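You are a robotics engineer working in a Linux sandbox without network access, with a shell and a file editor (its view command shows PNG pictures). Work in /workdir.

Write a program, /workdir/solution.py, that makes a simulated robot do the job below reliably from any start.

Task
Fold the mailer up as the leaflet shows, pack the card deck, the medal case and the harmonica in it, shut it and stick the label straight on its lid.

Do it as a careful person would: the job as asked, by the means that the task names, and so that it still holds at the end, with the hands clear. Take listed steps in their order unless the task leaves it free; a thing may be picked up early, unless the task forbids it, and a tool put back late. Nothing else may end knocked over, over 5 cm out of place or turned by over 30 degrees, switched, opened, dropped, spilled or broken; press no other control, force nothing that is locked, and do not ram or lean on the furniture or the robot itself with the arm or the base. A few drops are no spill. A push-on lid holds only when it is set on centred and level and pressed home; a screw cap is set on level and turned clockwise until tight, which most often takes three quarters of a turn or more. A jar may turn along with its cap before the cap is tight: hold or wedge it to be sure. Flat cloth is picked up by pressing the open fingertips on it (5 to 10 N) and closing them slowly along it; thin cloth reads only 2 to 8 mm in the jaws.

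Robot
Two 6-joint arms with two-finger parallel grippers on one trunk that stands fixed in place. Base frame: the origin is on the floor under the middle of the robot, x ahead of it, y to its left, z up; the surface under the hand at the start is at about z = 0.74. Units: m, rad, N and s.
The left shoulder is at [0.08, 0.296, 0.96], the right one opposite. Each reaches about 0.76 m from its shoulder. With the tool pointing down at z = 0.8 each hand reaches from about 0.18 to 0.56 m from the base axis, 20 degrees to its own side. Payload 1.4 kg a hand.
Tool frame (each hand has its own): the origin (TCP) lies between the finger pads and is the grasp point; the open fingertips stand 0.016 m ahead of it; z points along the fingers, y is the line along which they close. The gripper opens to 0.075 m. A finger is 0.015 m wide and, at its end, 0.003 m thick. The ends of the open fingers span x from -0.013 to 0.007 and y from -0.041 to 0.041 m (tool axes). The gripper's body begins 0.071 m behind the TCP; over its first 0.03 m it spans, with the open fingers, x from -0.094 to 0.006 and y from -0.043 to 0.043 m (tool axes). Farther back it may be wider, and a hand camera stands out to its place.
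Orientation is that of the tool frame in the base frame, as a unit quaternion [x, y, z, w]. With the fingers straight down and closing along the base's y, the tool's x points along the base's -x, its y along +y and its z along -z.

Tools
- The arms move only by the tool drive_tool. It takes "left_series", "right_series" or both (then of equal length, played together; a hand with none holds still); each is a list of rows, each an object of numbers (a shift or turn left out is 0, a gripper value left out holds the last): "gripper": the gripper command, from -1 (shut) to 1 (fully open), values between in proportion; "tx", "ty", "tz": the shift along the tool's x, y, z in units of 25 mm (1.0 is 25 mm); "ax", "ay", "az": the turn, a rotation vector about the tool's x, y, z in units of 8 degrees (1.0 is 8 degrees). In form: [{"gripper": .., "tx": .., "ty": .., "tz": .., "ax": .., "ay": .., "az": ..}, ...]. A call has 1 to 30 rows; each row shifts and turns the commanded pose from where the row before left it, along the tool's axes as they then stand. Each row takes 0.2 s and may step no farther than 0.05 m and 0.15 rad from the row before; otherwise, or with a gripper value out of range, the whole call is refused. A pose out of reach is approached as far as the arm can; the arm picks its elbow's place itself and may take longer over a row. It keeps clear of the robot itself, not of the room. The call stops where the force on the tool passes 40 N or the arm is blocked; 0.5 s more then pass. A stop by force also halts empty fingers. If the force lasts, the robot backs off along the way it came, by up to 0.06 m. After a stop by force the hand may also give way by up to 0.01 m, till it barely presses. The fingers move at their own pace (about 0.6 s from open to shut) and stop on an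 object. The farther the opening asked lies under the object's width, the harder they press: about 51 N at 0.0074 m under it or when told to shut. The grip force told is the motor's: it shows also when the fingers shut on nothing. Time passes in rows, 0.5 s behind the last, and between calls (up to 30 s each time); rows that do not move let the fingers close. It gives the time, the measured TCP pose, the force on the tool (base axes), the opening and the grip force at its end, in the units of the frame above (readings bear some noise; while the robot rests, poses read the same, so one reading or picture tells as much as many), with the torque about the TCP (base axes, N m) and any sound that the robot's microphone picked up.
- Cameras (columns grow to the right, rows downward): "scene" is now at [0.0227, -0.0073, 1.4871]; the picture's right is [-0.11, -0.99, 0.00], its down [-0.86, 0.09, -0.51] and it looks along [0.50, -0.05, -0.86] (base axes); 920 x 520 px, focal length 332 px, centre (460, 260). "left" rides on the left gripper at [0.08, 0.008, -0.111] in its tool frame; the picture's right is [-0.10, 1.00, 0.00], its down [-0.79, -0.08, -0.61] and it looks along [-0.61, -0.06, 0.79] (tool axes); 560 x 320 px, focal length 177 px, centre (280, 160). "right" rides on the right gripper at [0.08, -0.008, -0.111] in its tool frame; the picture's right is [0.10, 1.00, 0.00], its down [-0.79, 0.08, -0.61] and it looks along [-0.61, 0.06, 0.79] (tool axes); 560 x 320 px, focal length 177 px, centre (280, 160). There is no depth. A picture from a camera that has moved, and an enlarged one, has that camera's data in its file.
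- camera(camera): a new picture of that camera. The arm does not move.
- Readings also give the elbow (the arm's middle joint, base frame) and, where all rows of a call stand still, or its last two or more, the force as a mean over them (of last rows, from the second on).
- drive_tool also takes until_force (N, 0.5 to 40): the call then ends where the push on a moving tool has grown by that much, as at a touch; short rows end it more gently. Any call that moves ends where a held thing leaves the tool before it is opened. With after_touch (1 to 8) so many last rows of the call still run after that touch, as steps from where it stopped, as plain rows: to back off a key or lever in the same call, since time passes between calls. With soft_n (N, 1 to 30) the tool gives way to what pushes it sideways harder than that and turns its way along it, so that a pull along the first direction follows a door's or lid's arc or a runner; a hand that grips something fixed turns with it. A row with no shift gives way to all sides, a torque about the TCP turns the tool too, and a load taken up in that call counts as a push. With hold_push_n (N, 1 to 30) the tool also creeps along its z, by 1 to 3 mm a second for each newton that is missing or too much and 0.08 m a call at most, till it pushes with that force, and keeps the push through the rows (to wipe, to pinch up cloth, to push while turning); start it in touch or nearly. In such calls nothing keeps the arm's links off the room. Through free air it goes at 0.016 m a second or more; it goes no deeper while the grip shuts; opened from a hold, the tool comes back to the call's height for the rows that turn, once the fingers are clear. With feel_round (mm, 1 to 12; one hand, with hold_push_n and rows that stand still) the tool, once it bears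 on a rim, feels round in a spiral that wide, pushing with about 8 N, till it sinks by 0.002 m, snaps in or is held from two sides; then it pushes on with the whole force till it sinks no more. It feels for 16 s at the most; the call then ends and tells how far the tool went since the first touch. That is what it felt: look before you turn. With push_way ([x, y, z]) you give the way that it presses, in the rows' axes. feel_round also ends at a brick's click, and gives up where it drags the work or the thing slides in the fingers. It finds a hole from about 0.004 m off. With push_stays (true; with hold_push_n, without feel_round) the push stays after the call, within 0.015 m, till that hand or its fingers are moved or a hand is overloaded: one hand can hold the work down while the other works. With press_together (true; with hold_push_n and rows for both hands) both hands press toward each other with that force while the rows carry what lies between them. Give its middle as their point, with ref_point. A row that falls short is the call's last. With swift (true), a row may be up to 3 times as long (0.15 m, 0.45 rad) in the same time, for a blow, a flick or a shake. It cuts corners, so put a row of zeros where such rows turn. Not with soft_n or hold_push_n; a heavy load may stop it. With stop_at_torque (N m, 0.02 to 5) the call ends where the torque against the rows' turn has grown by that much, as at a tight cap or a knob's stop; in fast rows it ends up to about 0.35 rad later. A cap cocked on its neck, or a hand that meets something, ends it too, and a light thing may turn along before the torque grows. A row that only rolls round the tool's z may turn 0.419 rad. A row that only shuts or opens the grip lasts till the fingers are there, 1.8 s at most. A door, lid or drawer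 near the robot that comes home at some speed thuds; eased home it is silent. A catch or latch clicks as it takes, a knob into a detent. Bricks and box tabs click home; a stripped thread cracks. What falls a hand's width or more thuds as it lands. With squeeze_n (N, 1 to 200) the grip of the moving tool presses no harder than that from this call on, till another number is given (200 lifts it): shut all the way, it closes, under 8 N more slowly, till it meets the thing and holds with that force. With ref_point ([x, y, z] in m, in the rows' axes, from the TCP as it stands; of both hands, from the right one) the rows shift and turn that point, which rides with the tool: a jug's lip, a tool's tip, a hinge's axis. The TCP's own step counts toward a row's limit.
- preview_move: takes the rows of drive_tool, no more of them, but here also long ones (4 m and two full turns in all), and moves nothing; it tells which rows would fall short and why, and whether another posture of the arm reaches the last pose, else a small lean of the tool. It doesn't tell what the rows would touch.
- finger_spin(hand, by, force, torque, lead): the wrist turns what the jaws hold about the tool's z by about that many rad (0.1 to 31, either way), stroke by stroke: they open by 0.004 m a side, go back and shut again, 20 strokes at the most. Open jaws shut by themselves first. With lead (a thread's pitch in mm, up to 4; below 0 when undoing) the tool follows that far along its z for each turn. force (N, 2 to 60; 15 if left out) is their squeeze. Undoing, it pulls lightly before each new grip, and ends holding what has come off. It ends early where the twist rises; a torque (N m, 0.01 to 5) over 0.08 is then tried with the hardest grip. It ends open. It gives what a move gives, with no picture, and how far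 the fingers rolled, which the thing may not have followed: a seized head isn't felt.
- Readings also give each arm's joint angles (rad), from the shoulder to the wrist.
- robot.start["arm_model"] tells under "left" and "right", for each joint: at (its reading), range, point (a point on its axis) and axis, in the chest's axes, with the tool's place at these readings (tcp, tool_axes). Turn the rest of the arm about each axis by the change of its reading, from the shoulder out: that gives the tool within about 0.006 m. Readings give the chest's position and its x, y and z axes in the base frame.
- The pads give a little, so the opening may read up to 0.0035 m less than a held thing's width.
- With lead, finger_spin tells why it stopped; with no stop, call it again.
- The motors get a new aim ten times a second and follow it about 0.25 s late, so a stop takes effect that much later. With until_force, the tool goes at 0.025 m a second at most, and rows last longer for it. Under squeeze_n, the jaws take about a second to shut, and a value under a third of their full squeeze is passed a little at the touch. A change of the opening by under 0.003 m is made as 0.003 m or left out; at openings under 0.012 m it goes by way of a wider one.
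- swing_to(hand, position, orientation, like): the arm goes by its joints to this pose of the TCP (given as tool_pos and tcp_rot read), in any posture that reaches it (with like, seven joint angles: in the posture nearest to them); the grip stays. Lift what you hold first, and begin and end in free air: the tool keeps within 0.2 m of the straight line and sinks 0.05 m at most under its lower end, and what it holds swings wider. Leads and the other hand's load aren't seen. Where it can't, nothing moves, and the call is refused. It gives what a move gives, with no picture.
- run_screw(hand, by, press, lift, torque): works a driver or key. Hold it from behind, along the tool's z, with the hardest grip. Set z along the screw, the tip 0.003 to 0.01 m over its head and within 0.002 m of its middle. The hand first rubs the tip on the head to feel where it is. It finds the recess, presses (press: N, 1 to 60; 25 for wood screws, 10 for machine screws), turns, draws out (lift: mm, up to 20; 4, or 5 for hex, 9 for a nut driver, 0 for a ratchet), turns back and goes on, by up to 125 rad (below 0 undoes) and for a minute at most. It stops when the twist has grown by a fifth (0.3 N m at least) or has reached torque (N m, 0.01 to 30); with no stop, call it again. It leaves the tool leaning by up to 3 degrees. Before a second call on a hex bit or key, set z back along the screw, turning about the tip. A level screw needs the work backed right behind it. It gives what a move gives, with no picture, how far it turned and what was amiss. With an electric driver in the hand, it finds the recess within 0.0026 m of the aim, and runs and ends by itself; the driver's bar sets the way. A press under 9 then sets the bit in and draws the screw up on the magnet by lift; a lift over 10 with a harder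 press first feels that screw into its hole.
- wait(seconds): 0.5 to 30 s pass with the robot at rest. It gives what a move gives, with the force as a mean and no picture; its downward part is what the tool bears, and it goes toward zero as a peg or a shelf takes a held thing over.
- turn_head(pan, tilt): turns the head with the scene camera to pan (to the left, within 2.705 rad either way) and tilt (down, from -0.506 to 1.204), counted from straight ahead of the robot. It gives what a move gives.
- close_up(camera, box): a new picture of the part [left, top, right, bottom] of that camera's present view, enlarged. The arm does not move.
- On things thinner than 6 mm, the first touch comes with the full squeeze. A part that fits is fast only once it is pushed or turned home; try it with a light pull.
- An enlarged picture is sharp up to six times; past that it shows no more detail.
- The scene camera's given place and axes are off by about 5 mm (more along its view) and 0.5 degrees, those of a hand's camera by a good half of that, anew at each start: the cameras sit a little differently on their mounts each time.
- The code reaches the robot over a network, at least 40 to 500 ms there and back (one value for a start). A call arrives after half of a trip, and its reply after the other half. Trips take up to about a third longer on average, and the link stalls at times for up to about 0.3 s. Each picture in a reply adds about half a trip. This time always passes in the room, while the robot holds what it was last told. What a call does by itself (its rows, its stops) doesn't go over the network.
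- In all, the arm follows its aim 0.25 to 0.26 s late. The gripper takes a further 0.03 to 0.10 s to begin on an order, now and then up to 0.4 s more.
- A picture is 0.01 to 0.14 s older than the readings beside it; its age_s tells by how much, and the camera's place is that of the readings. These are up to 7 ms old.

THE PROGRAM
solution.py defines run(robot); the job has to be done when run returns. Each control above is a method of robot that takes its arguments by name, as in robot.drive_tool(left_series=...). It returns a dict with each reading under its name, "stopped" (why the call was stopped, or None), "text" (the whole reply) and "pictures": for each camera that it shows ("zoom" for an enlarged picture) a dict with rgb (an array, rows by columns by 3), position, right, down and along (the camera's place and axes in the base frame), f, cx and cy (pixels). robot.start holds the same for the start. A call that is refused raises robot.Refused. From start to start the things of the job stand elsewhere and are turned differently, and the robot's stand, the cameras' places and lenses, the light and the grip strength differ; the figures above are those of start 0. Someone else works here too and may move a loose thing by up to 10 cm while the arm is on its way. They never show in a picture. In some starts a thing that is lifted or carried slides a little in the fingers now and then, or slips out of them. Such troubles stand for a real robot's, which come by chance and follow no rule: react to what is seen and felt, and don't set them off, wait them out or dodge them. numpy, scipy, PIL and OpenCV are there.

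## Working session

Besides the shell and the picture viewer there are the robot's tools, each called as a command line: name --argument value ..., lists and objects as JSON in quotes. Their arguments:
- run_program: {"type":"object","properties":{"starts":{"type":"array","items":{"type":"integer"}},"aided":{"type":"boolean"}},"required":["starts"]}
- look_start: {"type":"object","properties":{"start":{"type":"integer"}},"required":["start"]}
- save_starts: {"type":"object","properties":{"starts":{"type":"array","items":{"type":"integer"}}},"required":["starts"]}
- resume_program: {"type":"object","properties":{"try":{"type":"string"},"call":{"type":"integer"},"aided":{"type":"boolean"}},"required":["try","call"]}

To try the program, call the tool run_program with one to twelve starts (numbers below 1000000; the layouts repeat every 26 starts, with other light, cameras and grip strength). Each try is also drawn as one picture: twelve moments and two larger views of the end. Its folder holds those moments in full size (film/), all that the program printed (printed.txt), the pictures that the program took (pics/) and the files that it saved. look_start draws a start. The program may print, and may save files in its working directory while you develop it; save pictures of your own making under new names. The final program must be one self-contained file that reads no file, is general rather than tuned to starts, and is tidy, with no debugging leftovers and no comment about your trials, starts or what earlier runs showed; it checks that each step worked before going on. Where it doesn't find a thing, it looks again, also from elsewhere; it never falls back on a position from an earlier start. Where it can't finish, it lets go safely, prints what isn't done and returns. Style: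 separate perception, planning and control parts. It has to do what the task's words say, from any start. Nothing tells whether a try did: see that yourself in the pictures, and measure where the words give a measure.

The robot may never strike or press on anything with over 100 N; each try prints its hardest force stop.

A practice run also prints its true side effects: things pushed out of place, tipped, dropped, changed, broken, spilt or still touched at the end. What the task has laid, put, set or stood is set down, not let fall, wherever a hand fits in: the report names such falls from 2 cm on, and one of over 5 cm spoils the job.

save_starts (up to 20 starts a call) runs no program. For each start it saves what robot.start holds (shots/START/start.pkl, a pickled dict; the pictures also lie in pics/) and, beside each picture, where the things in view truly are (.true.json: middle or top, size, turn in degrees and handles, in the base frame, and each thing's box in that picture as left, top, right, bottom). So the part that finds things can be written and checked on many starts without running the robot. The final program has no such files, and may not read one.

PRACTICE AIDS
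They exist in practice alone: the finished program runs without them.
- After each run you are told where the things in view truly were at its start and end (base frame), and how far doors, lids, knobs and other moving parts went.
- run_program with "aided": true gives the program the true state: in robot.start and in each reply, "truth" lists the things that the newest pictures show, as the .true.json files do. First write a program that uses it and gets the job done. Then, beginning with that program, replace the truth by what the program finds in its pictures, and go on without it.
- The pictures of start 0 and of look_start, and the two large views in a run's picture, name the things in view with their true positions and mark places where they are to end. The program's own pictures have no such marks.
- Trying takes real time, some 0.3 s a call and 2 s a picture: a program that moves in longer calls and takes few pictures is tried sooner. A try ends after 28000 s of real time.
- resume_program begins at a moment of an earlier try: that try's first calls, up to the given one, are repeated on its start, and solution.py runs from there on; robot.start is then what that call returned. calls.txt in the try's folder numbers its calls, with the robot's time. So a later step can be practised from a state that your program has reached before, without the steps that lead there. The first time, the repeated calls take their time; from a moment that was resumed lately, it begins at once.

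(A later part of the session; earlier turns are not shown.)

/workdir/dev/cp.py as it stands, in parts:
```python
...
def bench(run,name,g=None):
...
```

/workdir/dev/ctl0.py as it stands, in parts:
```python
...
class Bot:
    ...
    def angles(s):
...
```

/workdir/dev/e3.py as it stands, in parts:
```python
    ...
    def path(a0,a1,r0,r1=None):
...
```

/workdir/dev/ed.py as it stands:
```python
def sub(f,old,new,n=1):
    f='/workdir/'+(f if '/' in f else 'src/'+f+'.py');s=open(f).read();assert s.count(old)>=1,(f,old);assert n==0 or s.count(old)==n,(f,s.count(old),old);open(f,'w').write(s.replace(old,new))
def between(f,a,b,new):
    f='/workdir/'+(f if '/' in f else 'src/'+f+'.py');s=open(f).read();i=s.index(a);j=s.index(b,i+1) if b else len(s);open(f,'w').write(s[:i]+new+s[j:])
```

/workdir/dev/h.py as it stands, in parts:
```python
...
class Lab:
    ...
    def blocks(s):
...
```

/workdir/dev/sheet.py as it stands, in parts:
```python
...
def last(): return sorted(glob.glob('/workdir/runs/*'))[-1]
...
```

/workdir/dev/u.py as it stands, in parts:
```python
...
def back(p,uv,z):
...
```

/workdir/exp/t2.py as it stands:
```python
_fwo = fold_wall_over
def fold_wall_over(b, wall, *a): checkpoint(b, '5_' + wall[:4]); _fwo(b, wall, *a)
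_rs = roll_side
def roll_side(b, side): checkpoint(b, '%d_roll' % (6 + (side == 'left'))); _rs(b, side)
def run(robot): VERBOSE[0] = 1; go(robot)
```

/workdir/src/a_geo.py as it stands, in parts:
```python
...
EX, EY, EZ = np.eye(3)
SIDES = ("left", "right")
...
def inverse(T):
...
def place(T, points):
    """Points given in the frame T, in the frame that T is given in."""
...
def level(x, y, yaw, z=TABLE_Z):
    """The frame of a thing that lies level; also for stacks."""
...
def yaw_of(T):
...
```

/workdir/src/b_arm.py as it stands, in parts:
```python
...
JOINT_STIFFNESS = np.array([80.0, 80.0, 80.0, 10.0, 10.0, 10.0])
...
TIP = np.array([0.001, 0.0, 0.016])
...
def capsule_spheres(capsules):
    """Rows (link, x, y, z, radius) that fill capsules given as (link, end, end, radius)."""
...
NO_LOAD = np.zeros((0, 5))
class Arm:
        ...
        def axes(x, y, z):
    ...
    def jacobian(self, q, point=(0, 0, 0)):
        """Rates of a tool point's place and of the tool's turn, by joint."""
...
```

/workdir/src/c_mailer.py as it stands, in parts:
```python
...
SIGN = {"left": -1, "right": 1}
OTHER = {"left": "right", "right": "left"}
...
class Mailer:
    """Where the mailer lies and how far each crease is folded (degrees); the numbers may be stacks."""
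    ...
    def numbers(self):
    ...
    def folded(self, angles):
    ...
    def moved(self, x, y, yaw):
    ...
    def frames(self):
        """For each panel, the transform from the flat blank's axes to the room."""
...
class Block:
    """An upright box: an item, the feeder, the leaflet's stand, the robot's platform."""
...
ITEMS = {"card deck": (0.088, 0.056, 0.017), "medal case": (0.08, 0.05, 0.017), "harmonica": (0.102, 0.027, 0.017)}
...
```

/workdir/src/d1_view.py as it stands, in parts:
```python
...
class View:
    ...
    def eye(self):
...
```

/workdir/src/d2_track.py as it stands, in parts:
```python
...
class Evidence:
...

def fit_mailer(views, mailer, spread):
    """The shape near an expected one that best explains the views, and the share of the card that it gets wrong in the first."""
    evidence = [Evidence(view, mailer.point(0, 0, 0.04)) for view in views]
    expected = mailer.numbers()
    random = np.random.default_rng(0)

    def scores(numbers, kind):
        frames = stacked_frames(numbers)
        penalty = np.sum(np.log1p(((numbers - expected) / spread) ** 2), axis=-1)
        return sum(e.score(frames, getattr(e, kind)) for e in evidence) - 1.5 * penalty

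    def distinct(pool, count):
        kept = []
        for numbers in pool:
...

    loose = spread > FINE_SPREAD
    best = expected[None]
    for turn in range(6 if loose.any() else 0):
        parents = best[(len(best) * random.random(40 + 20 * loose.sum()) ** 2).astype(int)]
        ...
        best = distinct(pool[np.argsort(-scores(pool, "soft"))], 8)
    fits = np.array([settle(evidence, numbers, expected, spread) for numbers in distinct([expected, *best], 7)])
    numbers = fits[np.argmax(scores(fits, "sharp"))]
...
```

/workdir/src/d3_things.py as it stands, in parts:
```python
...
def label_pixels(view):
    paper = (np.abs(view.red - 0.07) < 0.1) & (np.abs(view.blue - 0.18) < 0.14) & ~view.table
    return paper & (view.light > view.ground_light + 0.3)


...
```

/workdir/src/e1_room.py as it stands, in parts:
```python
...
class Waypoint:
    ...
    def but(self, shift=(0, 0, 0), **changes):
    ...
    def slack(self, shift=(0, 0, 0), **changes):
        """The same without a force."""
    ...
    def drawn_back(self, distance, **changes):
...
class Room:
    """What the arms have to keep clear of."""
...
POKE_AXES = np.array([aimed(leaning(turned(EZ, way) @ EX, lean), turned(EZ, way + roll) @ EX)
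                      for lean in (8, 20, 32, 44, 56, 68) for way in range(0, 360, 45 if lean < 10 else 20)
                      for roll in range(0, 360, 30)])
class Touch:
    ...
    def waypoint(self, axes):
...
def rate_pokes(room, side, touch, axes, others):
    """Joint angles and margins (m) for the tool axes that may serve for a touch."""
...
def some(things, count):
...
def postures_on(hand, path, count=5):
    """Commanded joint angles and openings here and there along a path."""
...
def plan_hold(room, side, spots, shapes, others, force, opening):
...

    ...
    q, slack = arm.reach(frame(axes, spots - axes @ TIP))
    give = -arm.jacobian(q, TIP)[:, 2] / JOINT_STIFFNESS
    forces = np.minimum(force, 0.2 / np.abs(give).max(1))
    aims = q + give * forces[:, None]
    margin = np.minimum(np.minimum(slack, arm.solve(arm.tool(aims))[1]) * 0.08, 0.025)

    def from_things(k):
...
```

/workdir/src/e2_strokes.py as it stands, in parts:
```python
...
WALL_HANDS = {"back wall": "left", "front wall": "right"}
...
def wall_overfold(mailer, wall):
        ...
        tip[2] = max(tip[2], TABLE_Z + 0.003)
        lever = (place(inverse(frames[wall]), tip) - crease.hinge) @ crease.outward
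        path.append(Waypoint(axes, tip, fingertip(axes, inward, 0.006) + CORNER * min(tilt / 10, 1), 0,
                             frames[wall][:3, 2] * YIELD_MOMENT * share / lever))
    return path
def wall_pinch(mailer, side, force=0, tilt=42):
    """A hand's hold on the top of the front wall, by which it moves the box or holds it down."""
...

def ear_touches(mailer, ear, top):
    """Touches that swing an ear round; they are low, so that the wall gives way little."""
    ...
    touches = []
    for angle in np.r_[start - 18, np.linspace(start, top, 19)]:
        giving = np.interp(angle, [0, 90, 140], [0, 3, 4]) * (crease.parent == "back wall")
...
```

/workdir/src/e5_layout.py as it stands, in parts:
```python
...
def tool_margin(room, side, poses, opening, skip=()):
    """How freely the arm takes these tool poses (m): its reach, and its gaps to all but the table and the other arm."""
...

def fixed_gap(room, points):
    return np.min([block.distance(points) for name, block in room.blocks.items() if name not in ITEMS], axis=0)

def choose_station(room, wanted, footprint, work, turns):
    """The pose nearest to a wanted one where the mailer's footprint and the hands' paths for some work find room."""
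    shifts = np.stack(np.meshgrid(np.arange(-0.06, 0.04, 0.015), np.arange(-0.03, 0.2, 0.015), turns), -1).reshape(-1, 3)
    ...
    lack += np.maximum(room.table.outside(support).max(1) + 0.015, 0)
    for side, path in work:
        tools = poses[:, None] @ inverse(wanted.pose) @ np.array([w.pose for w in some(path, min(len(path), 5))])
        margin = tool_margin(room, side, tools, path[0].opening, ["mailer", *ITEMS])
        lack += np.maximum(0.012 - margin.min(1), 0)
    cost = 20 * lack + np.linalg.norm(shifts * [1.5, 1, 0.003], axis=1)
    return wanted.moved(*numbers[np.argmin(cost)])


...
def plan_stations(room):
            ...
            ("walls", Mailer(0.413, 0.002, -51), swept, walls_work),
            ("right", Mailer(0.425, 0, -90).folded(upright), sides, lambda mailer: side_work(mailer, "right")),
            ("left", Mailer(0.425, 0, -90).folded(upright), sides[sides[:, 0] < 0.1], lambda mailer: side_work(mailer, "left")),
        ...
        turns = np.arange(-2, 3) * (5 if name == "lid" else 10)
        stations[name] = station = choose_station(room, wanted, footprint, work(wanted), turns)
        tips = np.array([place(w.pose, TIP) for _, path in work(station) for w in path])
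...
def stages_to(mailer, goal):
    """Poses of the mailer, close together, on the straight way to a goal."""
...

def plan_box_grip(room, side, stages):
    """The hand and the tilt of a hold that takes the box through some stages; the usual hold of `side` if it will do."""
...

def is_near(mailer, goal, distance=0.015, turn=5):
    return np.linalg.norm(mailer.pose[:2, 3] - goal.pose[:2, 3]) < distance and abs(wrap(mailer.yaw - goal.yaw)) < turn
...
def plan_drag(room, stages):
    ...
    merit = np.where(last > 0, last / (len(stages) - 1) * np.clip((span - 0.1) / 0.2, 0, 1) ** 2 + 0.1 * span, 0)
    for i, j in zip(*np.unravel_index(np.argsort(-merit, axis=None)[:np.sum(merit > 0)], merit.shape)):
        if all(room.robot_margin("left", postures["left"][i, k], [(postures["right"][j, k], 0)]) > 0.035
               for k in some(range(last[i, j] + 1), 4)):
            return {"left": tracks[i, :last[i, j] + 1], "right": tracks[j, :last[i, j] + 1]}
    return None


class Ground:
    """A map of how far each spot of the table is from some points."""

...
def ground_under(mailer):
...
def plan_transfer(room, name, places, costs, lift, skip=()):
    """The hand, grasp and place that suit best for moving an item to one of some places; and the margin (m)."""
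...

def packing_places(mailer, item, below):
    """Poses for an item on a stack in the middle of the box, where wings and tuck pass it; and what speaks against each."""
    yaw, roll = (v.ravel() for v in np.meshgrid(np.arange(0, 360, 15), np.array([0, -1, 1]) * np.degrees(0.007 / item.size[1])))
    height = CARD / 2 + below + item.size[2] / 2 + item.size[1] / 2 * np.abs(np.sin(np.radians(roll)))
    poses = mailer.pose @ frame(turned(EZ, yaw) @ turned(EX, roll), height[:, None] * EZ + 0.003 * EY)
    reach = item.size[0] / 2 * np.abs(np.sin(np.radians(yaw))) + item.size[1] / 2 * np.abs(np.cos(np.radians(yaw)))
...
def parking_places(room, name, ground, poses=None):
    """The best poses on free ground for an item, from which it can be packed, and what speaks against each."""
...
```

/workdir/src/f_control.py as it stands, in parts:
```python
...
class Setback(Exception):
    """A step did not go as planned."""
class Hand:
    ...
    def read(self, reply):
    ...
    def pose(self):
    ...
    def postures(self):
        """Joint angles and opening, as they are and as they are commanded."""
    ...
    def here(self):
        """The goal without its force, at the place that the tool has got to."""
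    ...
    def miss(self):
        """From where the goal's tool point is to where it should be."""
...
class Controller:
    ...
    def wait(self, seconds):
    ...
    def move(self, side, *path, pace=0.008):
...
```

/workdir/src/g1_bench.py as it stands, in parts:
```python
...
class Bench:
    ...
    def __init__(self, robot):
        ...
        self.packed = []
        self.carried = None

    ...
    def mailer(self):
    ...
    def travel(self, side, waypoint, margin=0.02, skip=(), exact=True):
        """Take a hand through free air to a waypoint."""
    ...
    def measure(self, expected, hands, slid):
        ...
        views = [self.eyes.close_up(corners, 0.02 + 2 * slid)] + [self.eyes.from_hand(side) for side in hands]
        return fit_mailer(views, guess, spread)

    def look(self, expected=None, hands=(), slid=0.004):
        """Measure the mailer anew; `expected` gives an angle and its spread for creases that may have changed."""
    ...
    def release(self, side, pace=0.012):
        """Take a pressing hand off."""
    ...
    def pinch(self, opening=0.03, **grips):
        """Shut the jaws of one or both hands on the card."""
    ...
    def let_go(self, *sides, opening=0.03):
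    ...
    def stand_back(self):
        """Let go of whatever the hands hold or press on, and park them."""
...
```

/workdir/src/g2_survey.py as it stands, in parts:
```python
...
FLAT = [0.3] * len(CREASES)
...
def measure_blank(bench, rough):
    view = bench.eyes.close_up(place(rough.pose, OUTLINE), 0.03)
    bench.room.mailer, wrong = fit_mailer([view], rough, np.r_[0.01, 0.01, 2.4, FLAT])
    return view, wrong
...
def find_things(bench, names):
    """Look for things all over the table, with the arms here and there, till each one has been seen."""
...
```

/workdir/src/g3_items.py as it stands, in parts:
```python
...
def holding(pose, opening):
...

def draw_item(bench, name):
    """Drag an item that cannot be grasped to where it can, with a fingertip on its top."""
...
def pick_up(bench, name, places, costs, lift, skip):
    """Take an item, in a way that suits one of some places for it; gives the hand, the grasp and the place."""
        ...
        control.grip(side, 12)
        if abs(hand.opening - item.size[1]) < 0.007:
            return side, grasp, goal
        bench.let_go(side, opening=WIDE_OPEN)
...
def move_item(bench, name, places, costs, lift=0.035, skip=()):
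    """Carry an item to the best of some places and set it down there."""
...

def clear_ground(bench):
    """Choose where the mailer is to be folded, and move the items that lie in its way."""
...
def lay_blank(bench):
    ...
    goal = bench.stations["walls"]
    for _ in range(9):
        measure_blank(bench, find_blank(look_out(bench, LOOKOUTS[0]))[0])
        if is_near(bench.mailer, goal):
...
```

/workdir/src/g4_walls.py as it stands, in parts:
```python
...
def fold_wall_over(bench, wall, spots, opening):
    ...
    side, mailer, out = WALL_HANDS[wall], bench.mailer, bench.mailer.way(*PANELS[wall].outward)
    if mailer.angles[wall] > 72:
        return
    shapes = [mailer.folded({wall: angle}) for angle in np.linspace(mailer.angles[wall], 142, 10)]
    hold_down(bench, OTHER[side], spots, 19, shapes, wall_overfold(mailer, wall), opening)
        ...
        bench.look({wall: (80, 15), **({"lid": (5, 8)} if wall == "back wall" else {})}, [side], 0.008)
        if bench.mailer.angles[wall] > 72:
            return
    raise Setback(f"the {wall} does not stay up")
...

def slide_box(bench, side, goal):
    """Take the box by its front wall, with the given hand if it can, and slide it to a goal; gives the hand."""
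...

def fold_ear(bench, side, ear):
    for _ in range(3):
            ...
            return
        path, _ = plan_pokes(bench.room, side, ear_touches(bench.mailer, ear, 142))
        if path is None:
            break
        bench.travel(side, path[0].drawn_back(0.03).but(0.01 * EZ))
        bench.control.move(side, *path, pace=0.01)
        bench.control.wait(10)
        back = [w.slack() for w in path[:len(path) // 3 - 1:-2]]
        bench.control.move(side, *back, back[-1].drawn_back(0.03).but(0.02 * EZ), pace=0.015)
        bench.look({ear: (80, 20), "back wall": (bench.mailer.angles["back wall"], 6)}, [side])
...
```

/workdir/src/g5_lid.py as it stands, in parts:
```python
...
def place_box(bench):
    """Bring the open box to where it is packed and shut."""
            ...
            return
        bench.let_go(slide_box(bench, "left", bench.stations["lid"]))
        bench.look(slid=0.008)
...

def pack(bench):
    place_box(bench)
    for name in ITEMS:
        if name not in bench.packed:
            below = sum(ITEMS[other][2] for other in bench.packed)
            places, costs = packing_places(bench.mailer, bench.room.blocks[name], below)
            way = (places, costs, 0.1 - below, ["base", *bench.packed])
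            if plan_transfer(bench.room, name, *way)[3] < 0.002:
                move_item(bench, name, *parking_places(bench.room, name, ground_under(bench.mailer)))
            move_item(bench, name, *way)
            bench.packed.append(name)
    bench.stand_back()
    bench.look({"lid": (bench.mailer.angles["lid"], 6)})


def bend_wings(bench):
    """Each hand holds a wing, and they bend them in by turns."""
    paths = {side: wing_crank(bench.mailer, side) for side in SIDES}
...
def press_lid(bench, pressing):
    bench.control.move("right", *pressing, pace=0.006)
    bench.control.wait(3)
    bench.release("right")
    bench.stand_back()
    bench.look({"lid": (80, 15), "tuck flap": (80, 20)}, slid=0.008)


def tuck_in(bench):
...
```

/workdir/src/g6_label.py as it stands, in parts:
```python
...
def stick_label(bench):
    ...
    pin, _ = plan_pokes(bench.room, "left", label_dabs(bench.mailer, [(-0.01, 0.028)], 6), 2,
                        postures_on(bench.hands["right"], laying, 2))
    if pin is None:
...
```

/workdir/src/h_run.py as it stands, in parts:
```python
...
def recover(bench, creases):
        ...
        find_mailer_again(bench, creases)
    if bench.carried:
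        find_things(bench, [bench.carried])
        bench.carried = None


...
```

```bash
cd /workdir && python3 - <<'E'
import sys;sys.path.insert(0,'dev')
from ed import *
# 1 hold give
sub('src/e1_room.py','''    give = -arm.jacobian(q, TIP)[:, 2] / JOINT_STIFFNESS
    forces = np.minimum(force, 0.2 / np.abs(give).max(1))
''','''    J = arm.jacobian(q, TIP)[:, :3]
    give = -J[:, 2] / JOINT_STIFFNESS
    yielding = np.maximum(np.abs(give).max(1) / 0.2, np.linalg.norm(arm.jacobian(q, (0, 0, 0))[:, :3] @ give[..., None], axis=(1, 2)) / 0.118)
    forces = np.minimum(force, 1 / yielding)
''')
sub('src/e1_room.py','''    J = arm.jacobian(q, TIP)[:, :3]
    give = -J[:, 2] / JOINT_STIFFNESS
    yielding = np.maximum(np.abs(give).max(1) / 0.2, np.linalg.norm(arm.jacobian(q, (0, 0, 0))[:, :3] @ give[..., None], axis=(1, 2)) / 0.118)
''','''    J = arm.jacobian(q, TIP)[:, :3]
    give = -J[:, 2] / JOINT_STIFFNESS
    yielding = np.maximum(np.abs(give).max(1) / 0.2, np.linalg.norm(J @ give[..., None], axis=(1, 2)) / 0.125)
''')
# 2 overfold share
sub('src/e2_strokes.py','''        lever = (place(inverse(frames[wall]), tip) - crease.hinge) @ crease.outward
''','''        lever = (place(inverse(frames[wall]), tip) - crease.hinge) @ crease.outward
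        share *= np.clip((angle - mailer.angles[wall]) / (14 + 0.8 * mailer.angles[wall]), 0, 1)
''')
sub('src/g4_walls.py','''    if mailer.angles[wall] > 72:
        return
    shapes''','''    if mailer.angles[wall] > 65:
        return
    shapes''')
sub('src/g4_walls.py','''        if bench.mailer.angles[wall] > 72:
            return''','''        if bench.mailer.angles[wall] > 65:
            return''')
# 3 drag
between('src/e5_layout.py','''    for i, j in zip(*np.unravel_index(np.argsort(-merit''','''class Ground:''','''    for i, j in zip(*np.unravel_index(np.argsort(-merit, axis=None)[:np.sum(merit > 0)], merit.shape)):
        gaps = (room.gaps("left", postures["left"][i, k], 0, skip=["mailer"], other=(postures["right"][j, k], 0))["arm"]
                for k in some(range(last[i, j] + 1), 4))
        if all(min(pair) > 0.03 for pair in gaps):
            return {"left": tracks[i, :last[i, j] + 1], "right": tracks[j, :last[i, j] + 1]}
    return None


''')
sub('src/g3_items.py','''    for _ in range(9):
        measure_blank''','''    for _ in range(14):
        measure_blank''')
# 4 seeds
sub('src/d2_track.py','''def fit_mailer(views, mailer, spread):
    """The shape near an expected one that best explains the views, and the share of the card that it gets wrong in the first."""
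''','''def fit_mailer(views, mailer, spread, former):
    """The shape that best explains the views, and the share of the card that it gets wrong in the first.

    It is sought near an expected shape, and near the former one in case a crease has not moved."""
''')
sub('src/d2_track.py','''    best = expected[None]
''','''    best = np.r_[[expected, former.numbers()], np.where(np.eye(len(spread), dtype=bool)[loose], former.numbers(), expected)]
''')
sub('src/d2_track.py','''distinct([expected, *best], 7)''','''distinct([expected, former.numbers(), *best], 8)''')
sub('src/g1_bench.py','fit_mailer(views, guess, spread)','fit_mailer(views, guess, spread, self.mailer)')
sub('src/g2_survey.py','np.r_[0.01, 0.01, 2.4, FLAT])','np.r_[0.01, 0.01, 2.4, FLAT], rough)')
# 7 label light
sub('src/d3_things.py','view.light > view.ground_light + 0.3)','view.light > view.ground_light)')
# 8 pin
sub('src/g6_label.py','postures_on(bench.hands["right"], laying, 2))','postures_on(bench.hands["right"], laying[-1:] + leaving, 4))')
# 9 packing
sub('src/e5_layout.py','height[:, None] * EZ + 0.003 * EY)','height[:, None] * EZ + 0.01 * EY)')
sub('src/e5_layout.py','on a stack in the middle of the box, where wings and tuck pass it; and what speaks against each.','on a stack in the box, well back, where wings and tuck pass it; and what speaks against each.')
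E
grep -n "def distinct" -B3 -A22 src/d2_track.py | tail -18; grep -n "def jacobian" -A12 src/b_arm.py; grep -n "def reach" -A14 src/b_arm.py
```

```text
130-        kept = []
131-        for numbers in pool:
132-            if len(kept) < count and all(np.any(np.abs(numbers - other) > FINE_SPREAD) for other in kept):
133-                kept.append(numbers)
134-        return np.array(kept)
135-
136-    loose = spread > FINE_SPREAD
137-    best = np.r_[[expected, former.numbers()], np.where(np.eye(len(spread), dtype=bool)[loose], former.numbers(), expected)]
138-    for turn in range(6 if loose.any() else 0):
139-        parents = best[(len(best) * random.random(40 + 20 * loose.sum()) ** 2).astype(int)]
140-        fresh = expected + spread * random.normal(size=parents.shape)
141-        nudged = parents + spread * random.normal(size=parents.shape) * 0.6 ** turn / 2
142-        redraw = random.random(parents.shape) < (1.3 / loose.sum() if turn else 1)
143-        pool = np.maximum(np.r_[best, np.where(loose, np.where(redraw, fresh, nudged), parents)], LEAST)
144-        best = distinct(pool[np.argsort(-scores(pool, "soft"))], 8)
145-    fits = np.array([settle(evidence, numbers, expected, spread) for numbers in distinct([expected, former.numbers(), *best], 8)])
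146-    numbers = fits[np.argmax(scores(fits, "sharp"))]
147-    return Mailer.of(numbers), evidence[0].wrong_pixels(stacked_frames(numbers)) / max(1, evidence[0].is_card.sum())
113:    def jacobian(self, q, point=(0, 0, 0)):
114-        """Rates of a tool point's place and of the tool's turn, by joint."""
115-        L = self.links(q)
116-        axes = np.stack([-L[..., 0, :3, 2], L[..., 1, :3, 1], L[..., 2, :3, 1], L[..., 3, :3, 1],
117-                         -L[..., 4, :3, 0], -L[..., 5, :3, 2]], -2)
118-        arms = place(L[..., 5, :, :], point)[..., None, :] - L[..., :3, 3][..., [0, 1, 2, 3, 4, 4], :]
119-        return np.swapaxes(np.concatenate([np.cross(axes, arms), axes], -1), -1, -2)
120-
121-    def weight_torques(self, q):
122-        """Torque of the arm's own weight on each joint (N m)."""
123-        L = self.links(q)
124-        origins = L[..., :3, 3]
125-        centres = [(origins[..., 1, :] + origins[..., 2, :]) / 2, (origins[..., 2, :] + origins[..., 3, :]) / 2,
149:    def reach(self, T):
150-        """Motor angles that truly bring the tool to T, and the slack to the limits."""
151-        bent, stretch = self.solve(inverse(self.mount(self.errors)) @ T)
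152-        q = bent - self.errors[:6] - self.errors[18:24] * self.weight_torques(bent)
153-        stretch = np.minimum(stretch, self.solve(self.tool(q))[1])
154-        return q, stretch
155-
156-    def spheres(self, q, opening):
157-        """Centres and radii of spheres that cover the arm; the fingers' come first."""
158-        fingers = np.concatenate([(FINGER_SPHERES + [0, 0, opening / 2, 0, 0]) * [1, 1, s, 1, 1] for s in (1, -1)])
159-        table = np.concatenate([fingers, BODY_SPHERES, self.load])
160-        L = self.true_links(q)[..., table[:, 0].astype(int), :, :]
161-        return (L[..., :3, :3] @ table[:, 1:4, None])[..., 0] + L[..., :3, 3], table[:, 4]
```

```bash
cd /workdir && python3 - <<'E'
import sys;sys.path.insert(0,'dev')
from ed import *
# 5 stations
sub('src/e5_layout.py','''def choose_station(room, wanted, footprint, work, turns):
    """The pose nearest to a wanted one where the mailer's footprint and the hands' paths for some work find room."""''',
'''def choose_station(room, wanted, footprint, work, turns, ear=None):
    """The pose nearest to a wanted one where the mailer's footprint, the paths of some work and a finger behind an ear find room."""''')
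sub('src/e5_layout.py','''    return wanted.moved(*numbers[np.argmin(cost)])
''','''    for k in np.argsort(cost) if ear else ():
        cost[k] += 20 * max(0.014 - ear_margin(room, wanted.moved(*numbers[k]), ear), 0)
        if k == np.argmin(cost):
            break
    return wanted.moved(*numbers[np.argmin(cost)])
''')
print(open('src/e5_layout.py').read().count('ear_margin'))
E
grep -n "def folded" -A6 src/c_mailer.py; grep -n "def moved" -A4 src/c_mailer.py
```

```text
1
112:    def folded(self, angles):
113-        return Mailer(self.x, self.y, self.yaw, {**self.angles, **angles})
114-
115-    def moved(self, x, y, yaw):
116-        return Mailer(x, y, yaw, self.angles)
117-
118-    def on_front_wall(self, angle):
115:    def moved(self, x, y, yaw):
116-        return Mailer(x, y, yaw, self.angles)
117-
118-    def on_front_wall(self, angle):
119-        """The mailer rocked up by an angle about the crease of its front wall, which stays on the table."""
```

```bash
cd /workdir && python3 - <<'E'
import sys;sys.path.insert(0,'dev')
from ed import *
sub('src/e5_layout.py','''    for k in np.argsort(cost) if ear else ():
        cost[k] += 20 * max(0.014 - ear_margin(room, wanted.moved(*numbers[k]), ear), 0)
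        if k == np.argmin(cost):
            break
''','''    checked = set()
    while side and (k := np.argmin(cost)) not in checked:
        cost[k] += 20 * max(0.014 - ear_margin(room, wanted.moved(*numbers[k]), side), 0)
        checked.add(k)
''')
sub('src/e5_layout.py','''def choose_station(room, wanted, footprint, work, turns, ear=None):
    """The pose nearest to a wanted one where the mailer's footprint, the paths of some work and a finger behind an ear find room."""''',
'''def ear_margin(room, mailer, side):
    """How freely a finger gets behind a side's back ear, once the items are out of the way."""
    bare = Room(room.hands)
    bare.blocks = {name: block for name, block in room.blocks.items() if name not in ITEMS}
    return rate_pokes(bare, side, ear_touches(mailer, side + " back ear")[0], POKE_AXES, [])[2].max(initial=-0.05)


def choose_station(room, wanted, footprint, work, turns, side):
    """The pose nearest to a wanted one with room for the mailer's footprint, for some work and for a side's ear."""''')
sub('src/e5_layout.py','''    for side, path in work:
        tools = poses[:, None] @ inverse(wanted.pose) @ np.array([w.pose for w in some(path, min(len(path), 5))])
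        margin = tool_margin(room, side, tools''','''    for hand, path in work:
        tools = poses[:, None] @ inverse(wanted.pose) @ np.array([w.pose for w in some(path, min(len(path), 5))])
        margin = tool_margin(room, hand, tools''')
sub('src/e5_layout.py','choose_station(room, wanted, footprint, work(wanted), turns)','choose_station(room, wanted, footprint, work(wanted), turns, name in SIDES and name)')
sub('src/e5_layout.py','''("right", Mailer(0.425, 0, -90).folded(upright), sides,''','''("right", Mailer(0.425, 0, -90).folded({**upright, "back wall": 78}), sides,''')
sub('src/e2_strokes.py','def ear_touches(mailer, ear, top):','def ear_touches(mailer, ear):')
sub('src/e2_strokes.py','np.linspace(start, top, 19)','np.linspace(start, 142, 19)')
sub('src/g4_walls.py','ear_touches(bench.mailer, ear, 142)','ear_touches(bench.mailer, ear)')
sub('src/e5_layout.py','''def fixed_gap(room, points):''','''def stand_off(room, side, waypoint, shifts):
    """The waypoint, slack and moved by the first of some shifts that leaves the arm most room."""
    choices = [waypoint.slack(shift) for shift in shifts]
    return choices[np.argmax(np.minimum(tool_margin(room, side, np.array([w.pose for w in choices]), 0), 0.006))]


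def fixed_gap(room, points):''')
sub('src/g4_walls.py','''        bench.travel(side, path[0].drawn_back(0.03).but(0.01 * EZ))
        bench.control.move(side, *path, pace=0.01)''','''        back, out = -path[0].axes[:, 2], bench.mailer.way(SIGN[side], 0, 0)
        bench.travel(side, stand_off(bench.room, side, path[0], [0.03 * back + 0.01 * EZ, 0.025 * (out + EZ), 0.015 * back, 0.01 * out]))
        bench.control.move(side, *path, pace=0.01)''')
sub('src/g4_walls.py','''        back = [w.slack() for w in path[:len(path) // 3 - 1:-2]]
        bench.control.move(side, *back, back[-1].drawn_back(0.03).but(0.02 * EZ), pace=0.015)''','''        easing = [w.slack() for w in path[:len(path) // 3 - 1:-2]]
        bench.control.move(side, *easing, easing[-1].drawn_back(0.03).but(0.02 * EZ), pace=0.015)''')
# 6 box grip
between('src/e5_layout.py','def plan_box_grip(','def is_near(','''def plan_box_grip(room, sides, stages):
    """The hand and the tilt of a hold that takes the box through some stages; the first that will do."""
    def margin(grip):
        hand, tilt = grip
        path = [wall_pinch(stage, hand, tilt=tilt) for stage in stages]
        ends = [w.drawn_back(0.05) for w in (path[0], path[-1])]
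        held = ["front wall", "left front ear", "right front ear"]
        return min(tool_margin(room, hand, np.array([w.pose for w in path + ends]), 0.03, ["mailer"]).min(),
                   tool_margin(room, hand, np.array([path[0].pose, ends[0].pose]), 0.03, held).min() + 0.005, 0.006)

    return max([(hand, tilt) for tilts in ((42, 33), (20, 5)) for hand in sides for tilt in tilts], key=margin)


''')
between('src/g4_walls.py','def slide_box(','def fold_ear(','''def slide_box(bench, sides, goal):
    """Take the box by its front wall, with the first of some hands that can, and slide it to a goal; gives the hand."""
    bench.stand_back()
    bench.look({wall: (bench.mailer.angles[wall], 6) for wall in WALL_HANDS}, slid=0.01)
    stages = stages_to(bench.mailer.folded({"front wall": 88}), goal)
    side, tilt = plan_box_grip(bench.room, sides, stages)
    bench.pinch(**{side: wall_pinch(bench.mailer, side, tilt=tilt)})
    bench.control.move(side, *[wall_pinch(stage, side, tilt=tilt) for stage in stages], pace=0.012)
    bench.room.mailer = stages[-1]
    return side


def hold_box_at(bench, side, goal):
    """Bring the box to a goal and hold it down there by its front wall."""
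    if slide_box(bench, [side, OTHER[side]], goal) != side:
        bench.let_go(OTHER[side])
        slide_box(bench, [side], goal)
    bench.control.move(side, bench.hands[side].goal.but(force=-15 * EZ), pace=0.012)
    bench.look({"front wall": (88, 6)}, slid=0.008)


''')
sub('src/g5_lid.py','slide_box(bench, "left", bench.stations["lid"])','slide_box(bench, SIDES, bench.stations["lid"])')
between('src/g5_lid.py','def pack(bench):','def bend_wings(','''def pack(bench):
    place_box(bench)
    room = bench.room
    for name in [name for name in ITEMS if name not in bench.packed]:
        if not lies_in(bench.mailer, room.blocks[name]):
            below = sum(ITEMS[other][2] for other in bench.packed)
            way = (*packing_places(bench.mailer, room.blocks[name], below), 0.1 - below, ["base"])
            if plan_transfer(room, name, *way)[3] < 0.002:
                move_item(bench, name, *parking_places(room, name, ground_under(bench.mailer)))
            move_item(bench, name, *way)
        bench.packed.append(name)
        del room.blocks[name]
        bench.stand_back()
        bench.look({"lid": (bench.mailer.angles["lid"], 6)}, slid=0.008)


''')
sub('src/e5_layout.py','''def packing_places(''','''def lies_in(mailer, item):
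    return bool(np.all(np.abs(place(inverse(mailer.pose), item.centre)[:2]) < (0.085, 0.055)))


def packing_places(''')
E
grep -n "^SIDES" src/*.py; sed -n '/^def move_item/,/^def clear_ground/p' src/g3_items.py | head -3
```

```text
src/a_geo.py:14:SIDES = ("left", "right")
def move_item(bench, name, places, costs, lift=0.035, skip=()):
    """Carry an item to the best of some places and set it down there."""
    side, grasp, goal = pick_up(bench, name, places, costs, lift, skip)
```

```bash
cd /workdir && python3 - <<'E'
import sys;sys.path.insert(0,'dev')
from ed import *
between('src/g3_items.py','def move_item(','def clear_ground(','''def holds(hand, item):
    return abs(hand.opening - item.size[1]) < 0.007


def set_down(bench, side, item, grasp, goal, lift):
    hand, control, down = bench.hands[side], bench.control, holding(goal @ grasp, 0)
    control.move(side, hand.here().but(0.03 * EZ))
    bench.travel(side, down.but(lift * EZ), 0.012)
    control.move(side, down.but(0.01 * EZ), pace=0.012)
    control.move(side, down, down.but(force=-2 * EZ), pace=0.005)
    if not holds(hand, item):
        raise Setback("an item has slipped")
    hand.arm.load, control.settings, loose = NO_LOAD, {"squeeze_n": 200}, down.but(opening=item.size[1] + 0.012)
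    control.move(side, *[loose.but(force=-EZ)] * 3, loose.but(lift * EZ), pace=0.012)


def move_item(bench, name, places, costs, lift=0.035, skip=()):
    """Carry an item to the best of some places and set it down there; if that fails, put it back."""
    side, grasp, goal = pick_up(bench, name, places, costs, lift, skip)
    hand, item = bench.hands[side], bench.room.blocks.pop(name)
    x, y = item.size[:2] / 2 - 0.01
    hand.arm.load = capsule_spheres([(5, *place(inverse(grasp), [[-x, v, 0], [x, v, 0]]), 0.012) for v in (-y, y)])
    try:
        set_down(bench, side, item, grasp, goal, lift)
    except Setback:
        bench.lost, goal = name, item.pose
        if holds(hand, item):
            set_down(bench, side, item, grasp, goal, 0.035)
        else:
            goal = level(*hand.pose[:2, 3], item.yaw, item.centre[2])
        raise
    finally:
        bench.room.blocks[name] = Block(goal[:3, 3], yaw_of(goal), item.size)


''')
sub('src/g3_items.py','''        if abs(hand.opening - item.size[1]) < 0.007:
            return side''','''        if holds(hand, item):
            return side''')
s=open('src/g3_items.py').read()
h='''def holds(hand, item):
    return abs(hand.opening - item.size[1]) < 0.007


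'''
s=s.replace(h,'').replace('def draw_item(',h+'def draw_item(');open('src/g3_items.py','w').write(s)
sub('src/g1_bench.py','self.carried = None','self.lost = None')
sub('src/h_run.py','''    if bench.carried:
        find_things(bench, [bench.carried])
        bench.carried = None
''','''    if bench.lost:
        lost, bench.lost = bench.lost, None
        with suppress(Setback):
            find_things(bench, [lost])
''')
# 10 lid by touch
sub('src/g5_lid.py','''    bench.control.wait(3)
    bench.release("right")
    bench.stand_back()
    bench.look({"lid": (80, 15), "tuck flap": (80, 20)}, slid=0.008)
''','''    bench.control.wait(3)
    bench.lid_home = bench.hands["right"].miss()[2] > -0.001
    bench.release("right")
    bench.stand_back()
    bench.look({"lid": (80, 15), "tuck flap": (80, 20)}, slid=0.008)
''') if 0 else None
E
grep -n "carried" src/*.py dev/*.py exp/t2.py | head; cat exp/all.py; cat dev/dry.py | head -30
```

```text
def run(robot): go(robot)
"""Dry run of solution.py: ideal robot, perception faked."""
import sys,os,re,io,time,numpy as np;sys.path.insert(0,'/workdir/dev');import u
from mock import mock_bench
from scipy.spatial.transform import Rotation as Ro
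class R:
    class Refused(Exception): pass
    def __init__(s,S): s.start=u.start(S);s.r={k:v for k,v in s.start.items() if k not in('truth','pictures')};s.rows=0;s.r['text']='';s.w={'left':0,'right':0}
    def drive_tool(s,**k):
        for h in('left','right'):
            for w in k.get(h+'_series') or []:
                A=Ro.from_quat(s.r[h+'_tcp_rot']);t=np.array([w.get(a,0) for a in('tx','ty','tz')])*.025;v=np.radians([w.get(a,0)*8 for a in('ax','ay','az')])
                assert np.linalg.norm(t)<=.05 and np.linalg.norm(v)<=.15
                s.r[h+'_tool_pos']=list(s.r[h+'_tool_pos']+A.apply(t));s.r[h+'_tcp_rot']=list((A*Ro.from_rotvec(v)).as_quat());s.rows+=1
                if 'gripper' in w:
                    if (w['gripper']+1)/2*.075>s.w[h]+.002 and s.r[h+'_width']<=s.w[h]: s.w[h]=0
                    s.r[h+'_width']=max(s.w[h],(w['gripper']+1)/2*.075)
        return dict(s.r)
    def __getattr__(s,n): return lambda **k:dict(s.r,pictures=s.start['pictures'])
os.makedirs('/tmp/dry%d'%os.getpid(),exist_ok=True);os.chdir('/tmp/dry%d'%os.getpid())
SRC=open('/workdir/solution.py').read()
pat=sys.argv[2] if len(sys.argv)>2 else 'FAILED|File|Setback|Error'
for S in eval(sys.argv[1]):
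    g={};exec(compile(SRC,'solution.py','exec'),g);g.pop('STATE',0);r=R(S);m=mock_bench(g,S);t0=time.time()
    def find_mailer(b): b.room.table,b.room.blocks,b.room.mailer,b.label=m.room.table,m.room.blocks,m.room.mailer,m.label
    g['STEPS']=(('',find_mailer,None),('',lambda b:0,None),('',lambda b:0,None))+g['STEPS'][3:]
    sight=lambda *a:True
    g['sight_thing']=sight;g['find_blank']=lambda v:(None,1);g['measure_blank']=lambda b,r:0
    for n in('overview','close_up','from_hand'): setattr(g['Eyes'],n,lambda s,*a:s.scene)
    g['fit_mailer']=lambda v,m,s:(m,0)
    pd=g['plan_drag']
```

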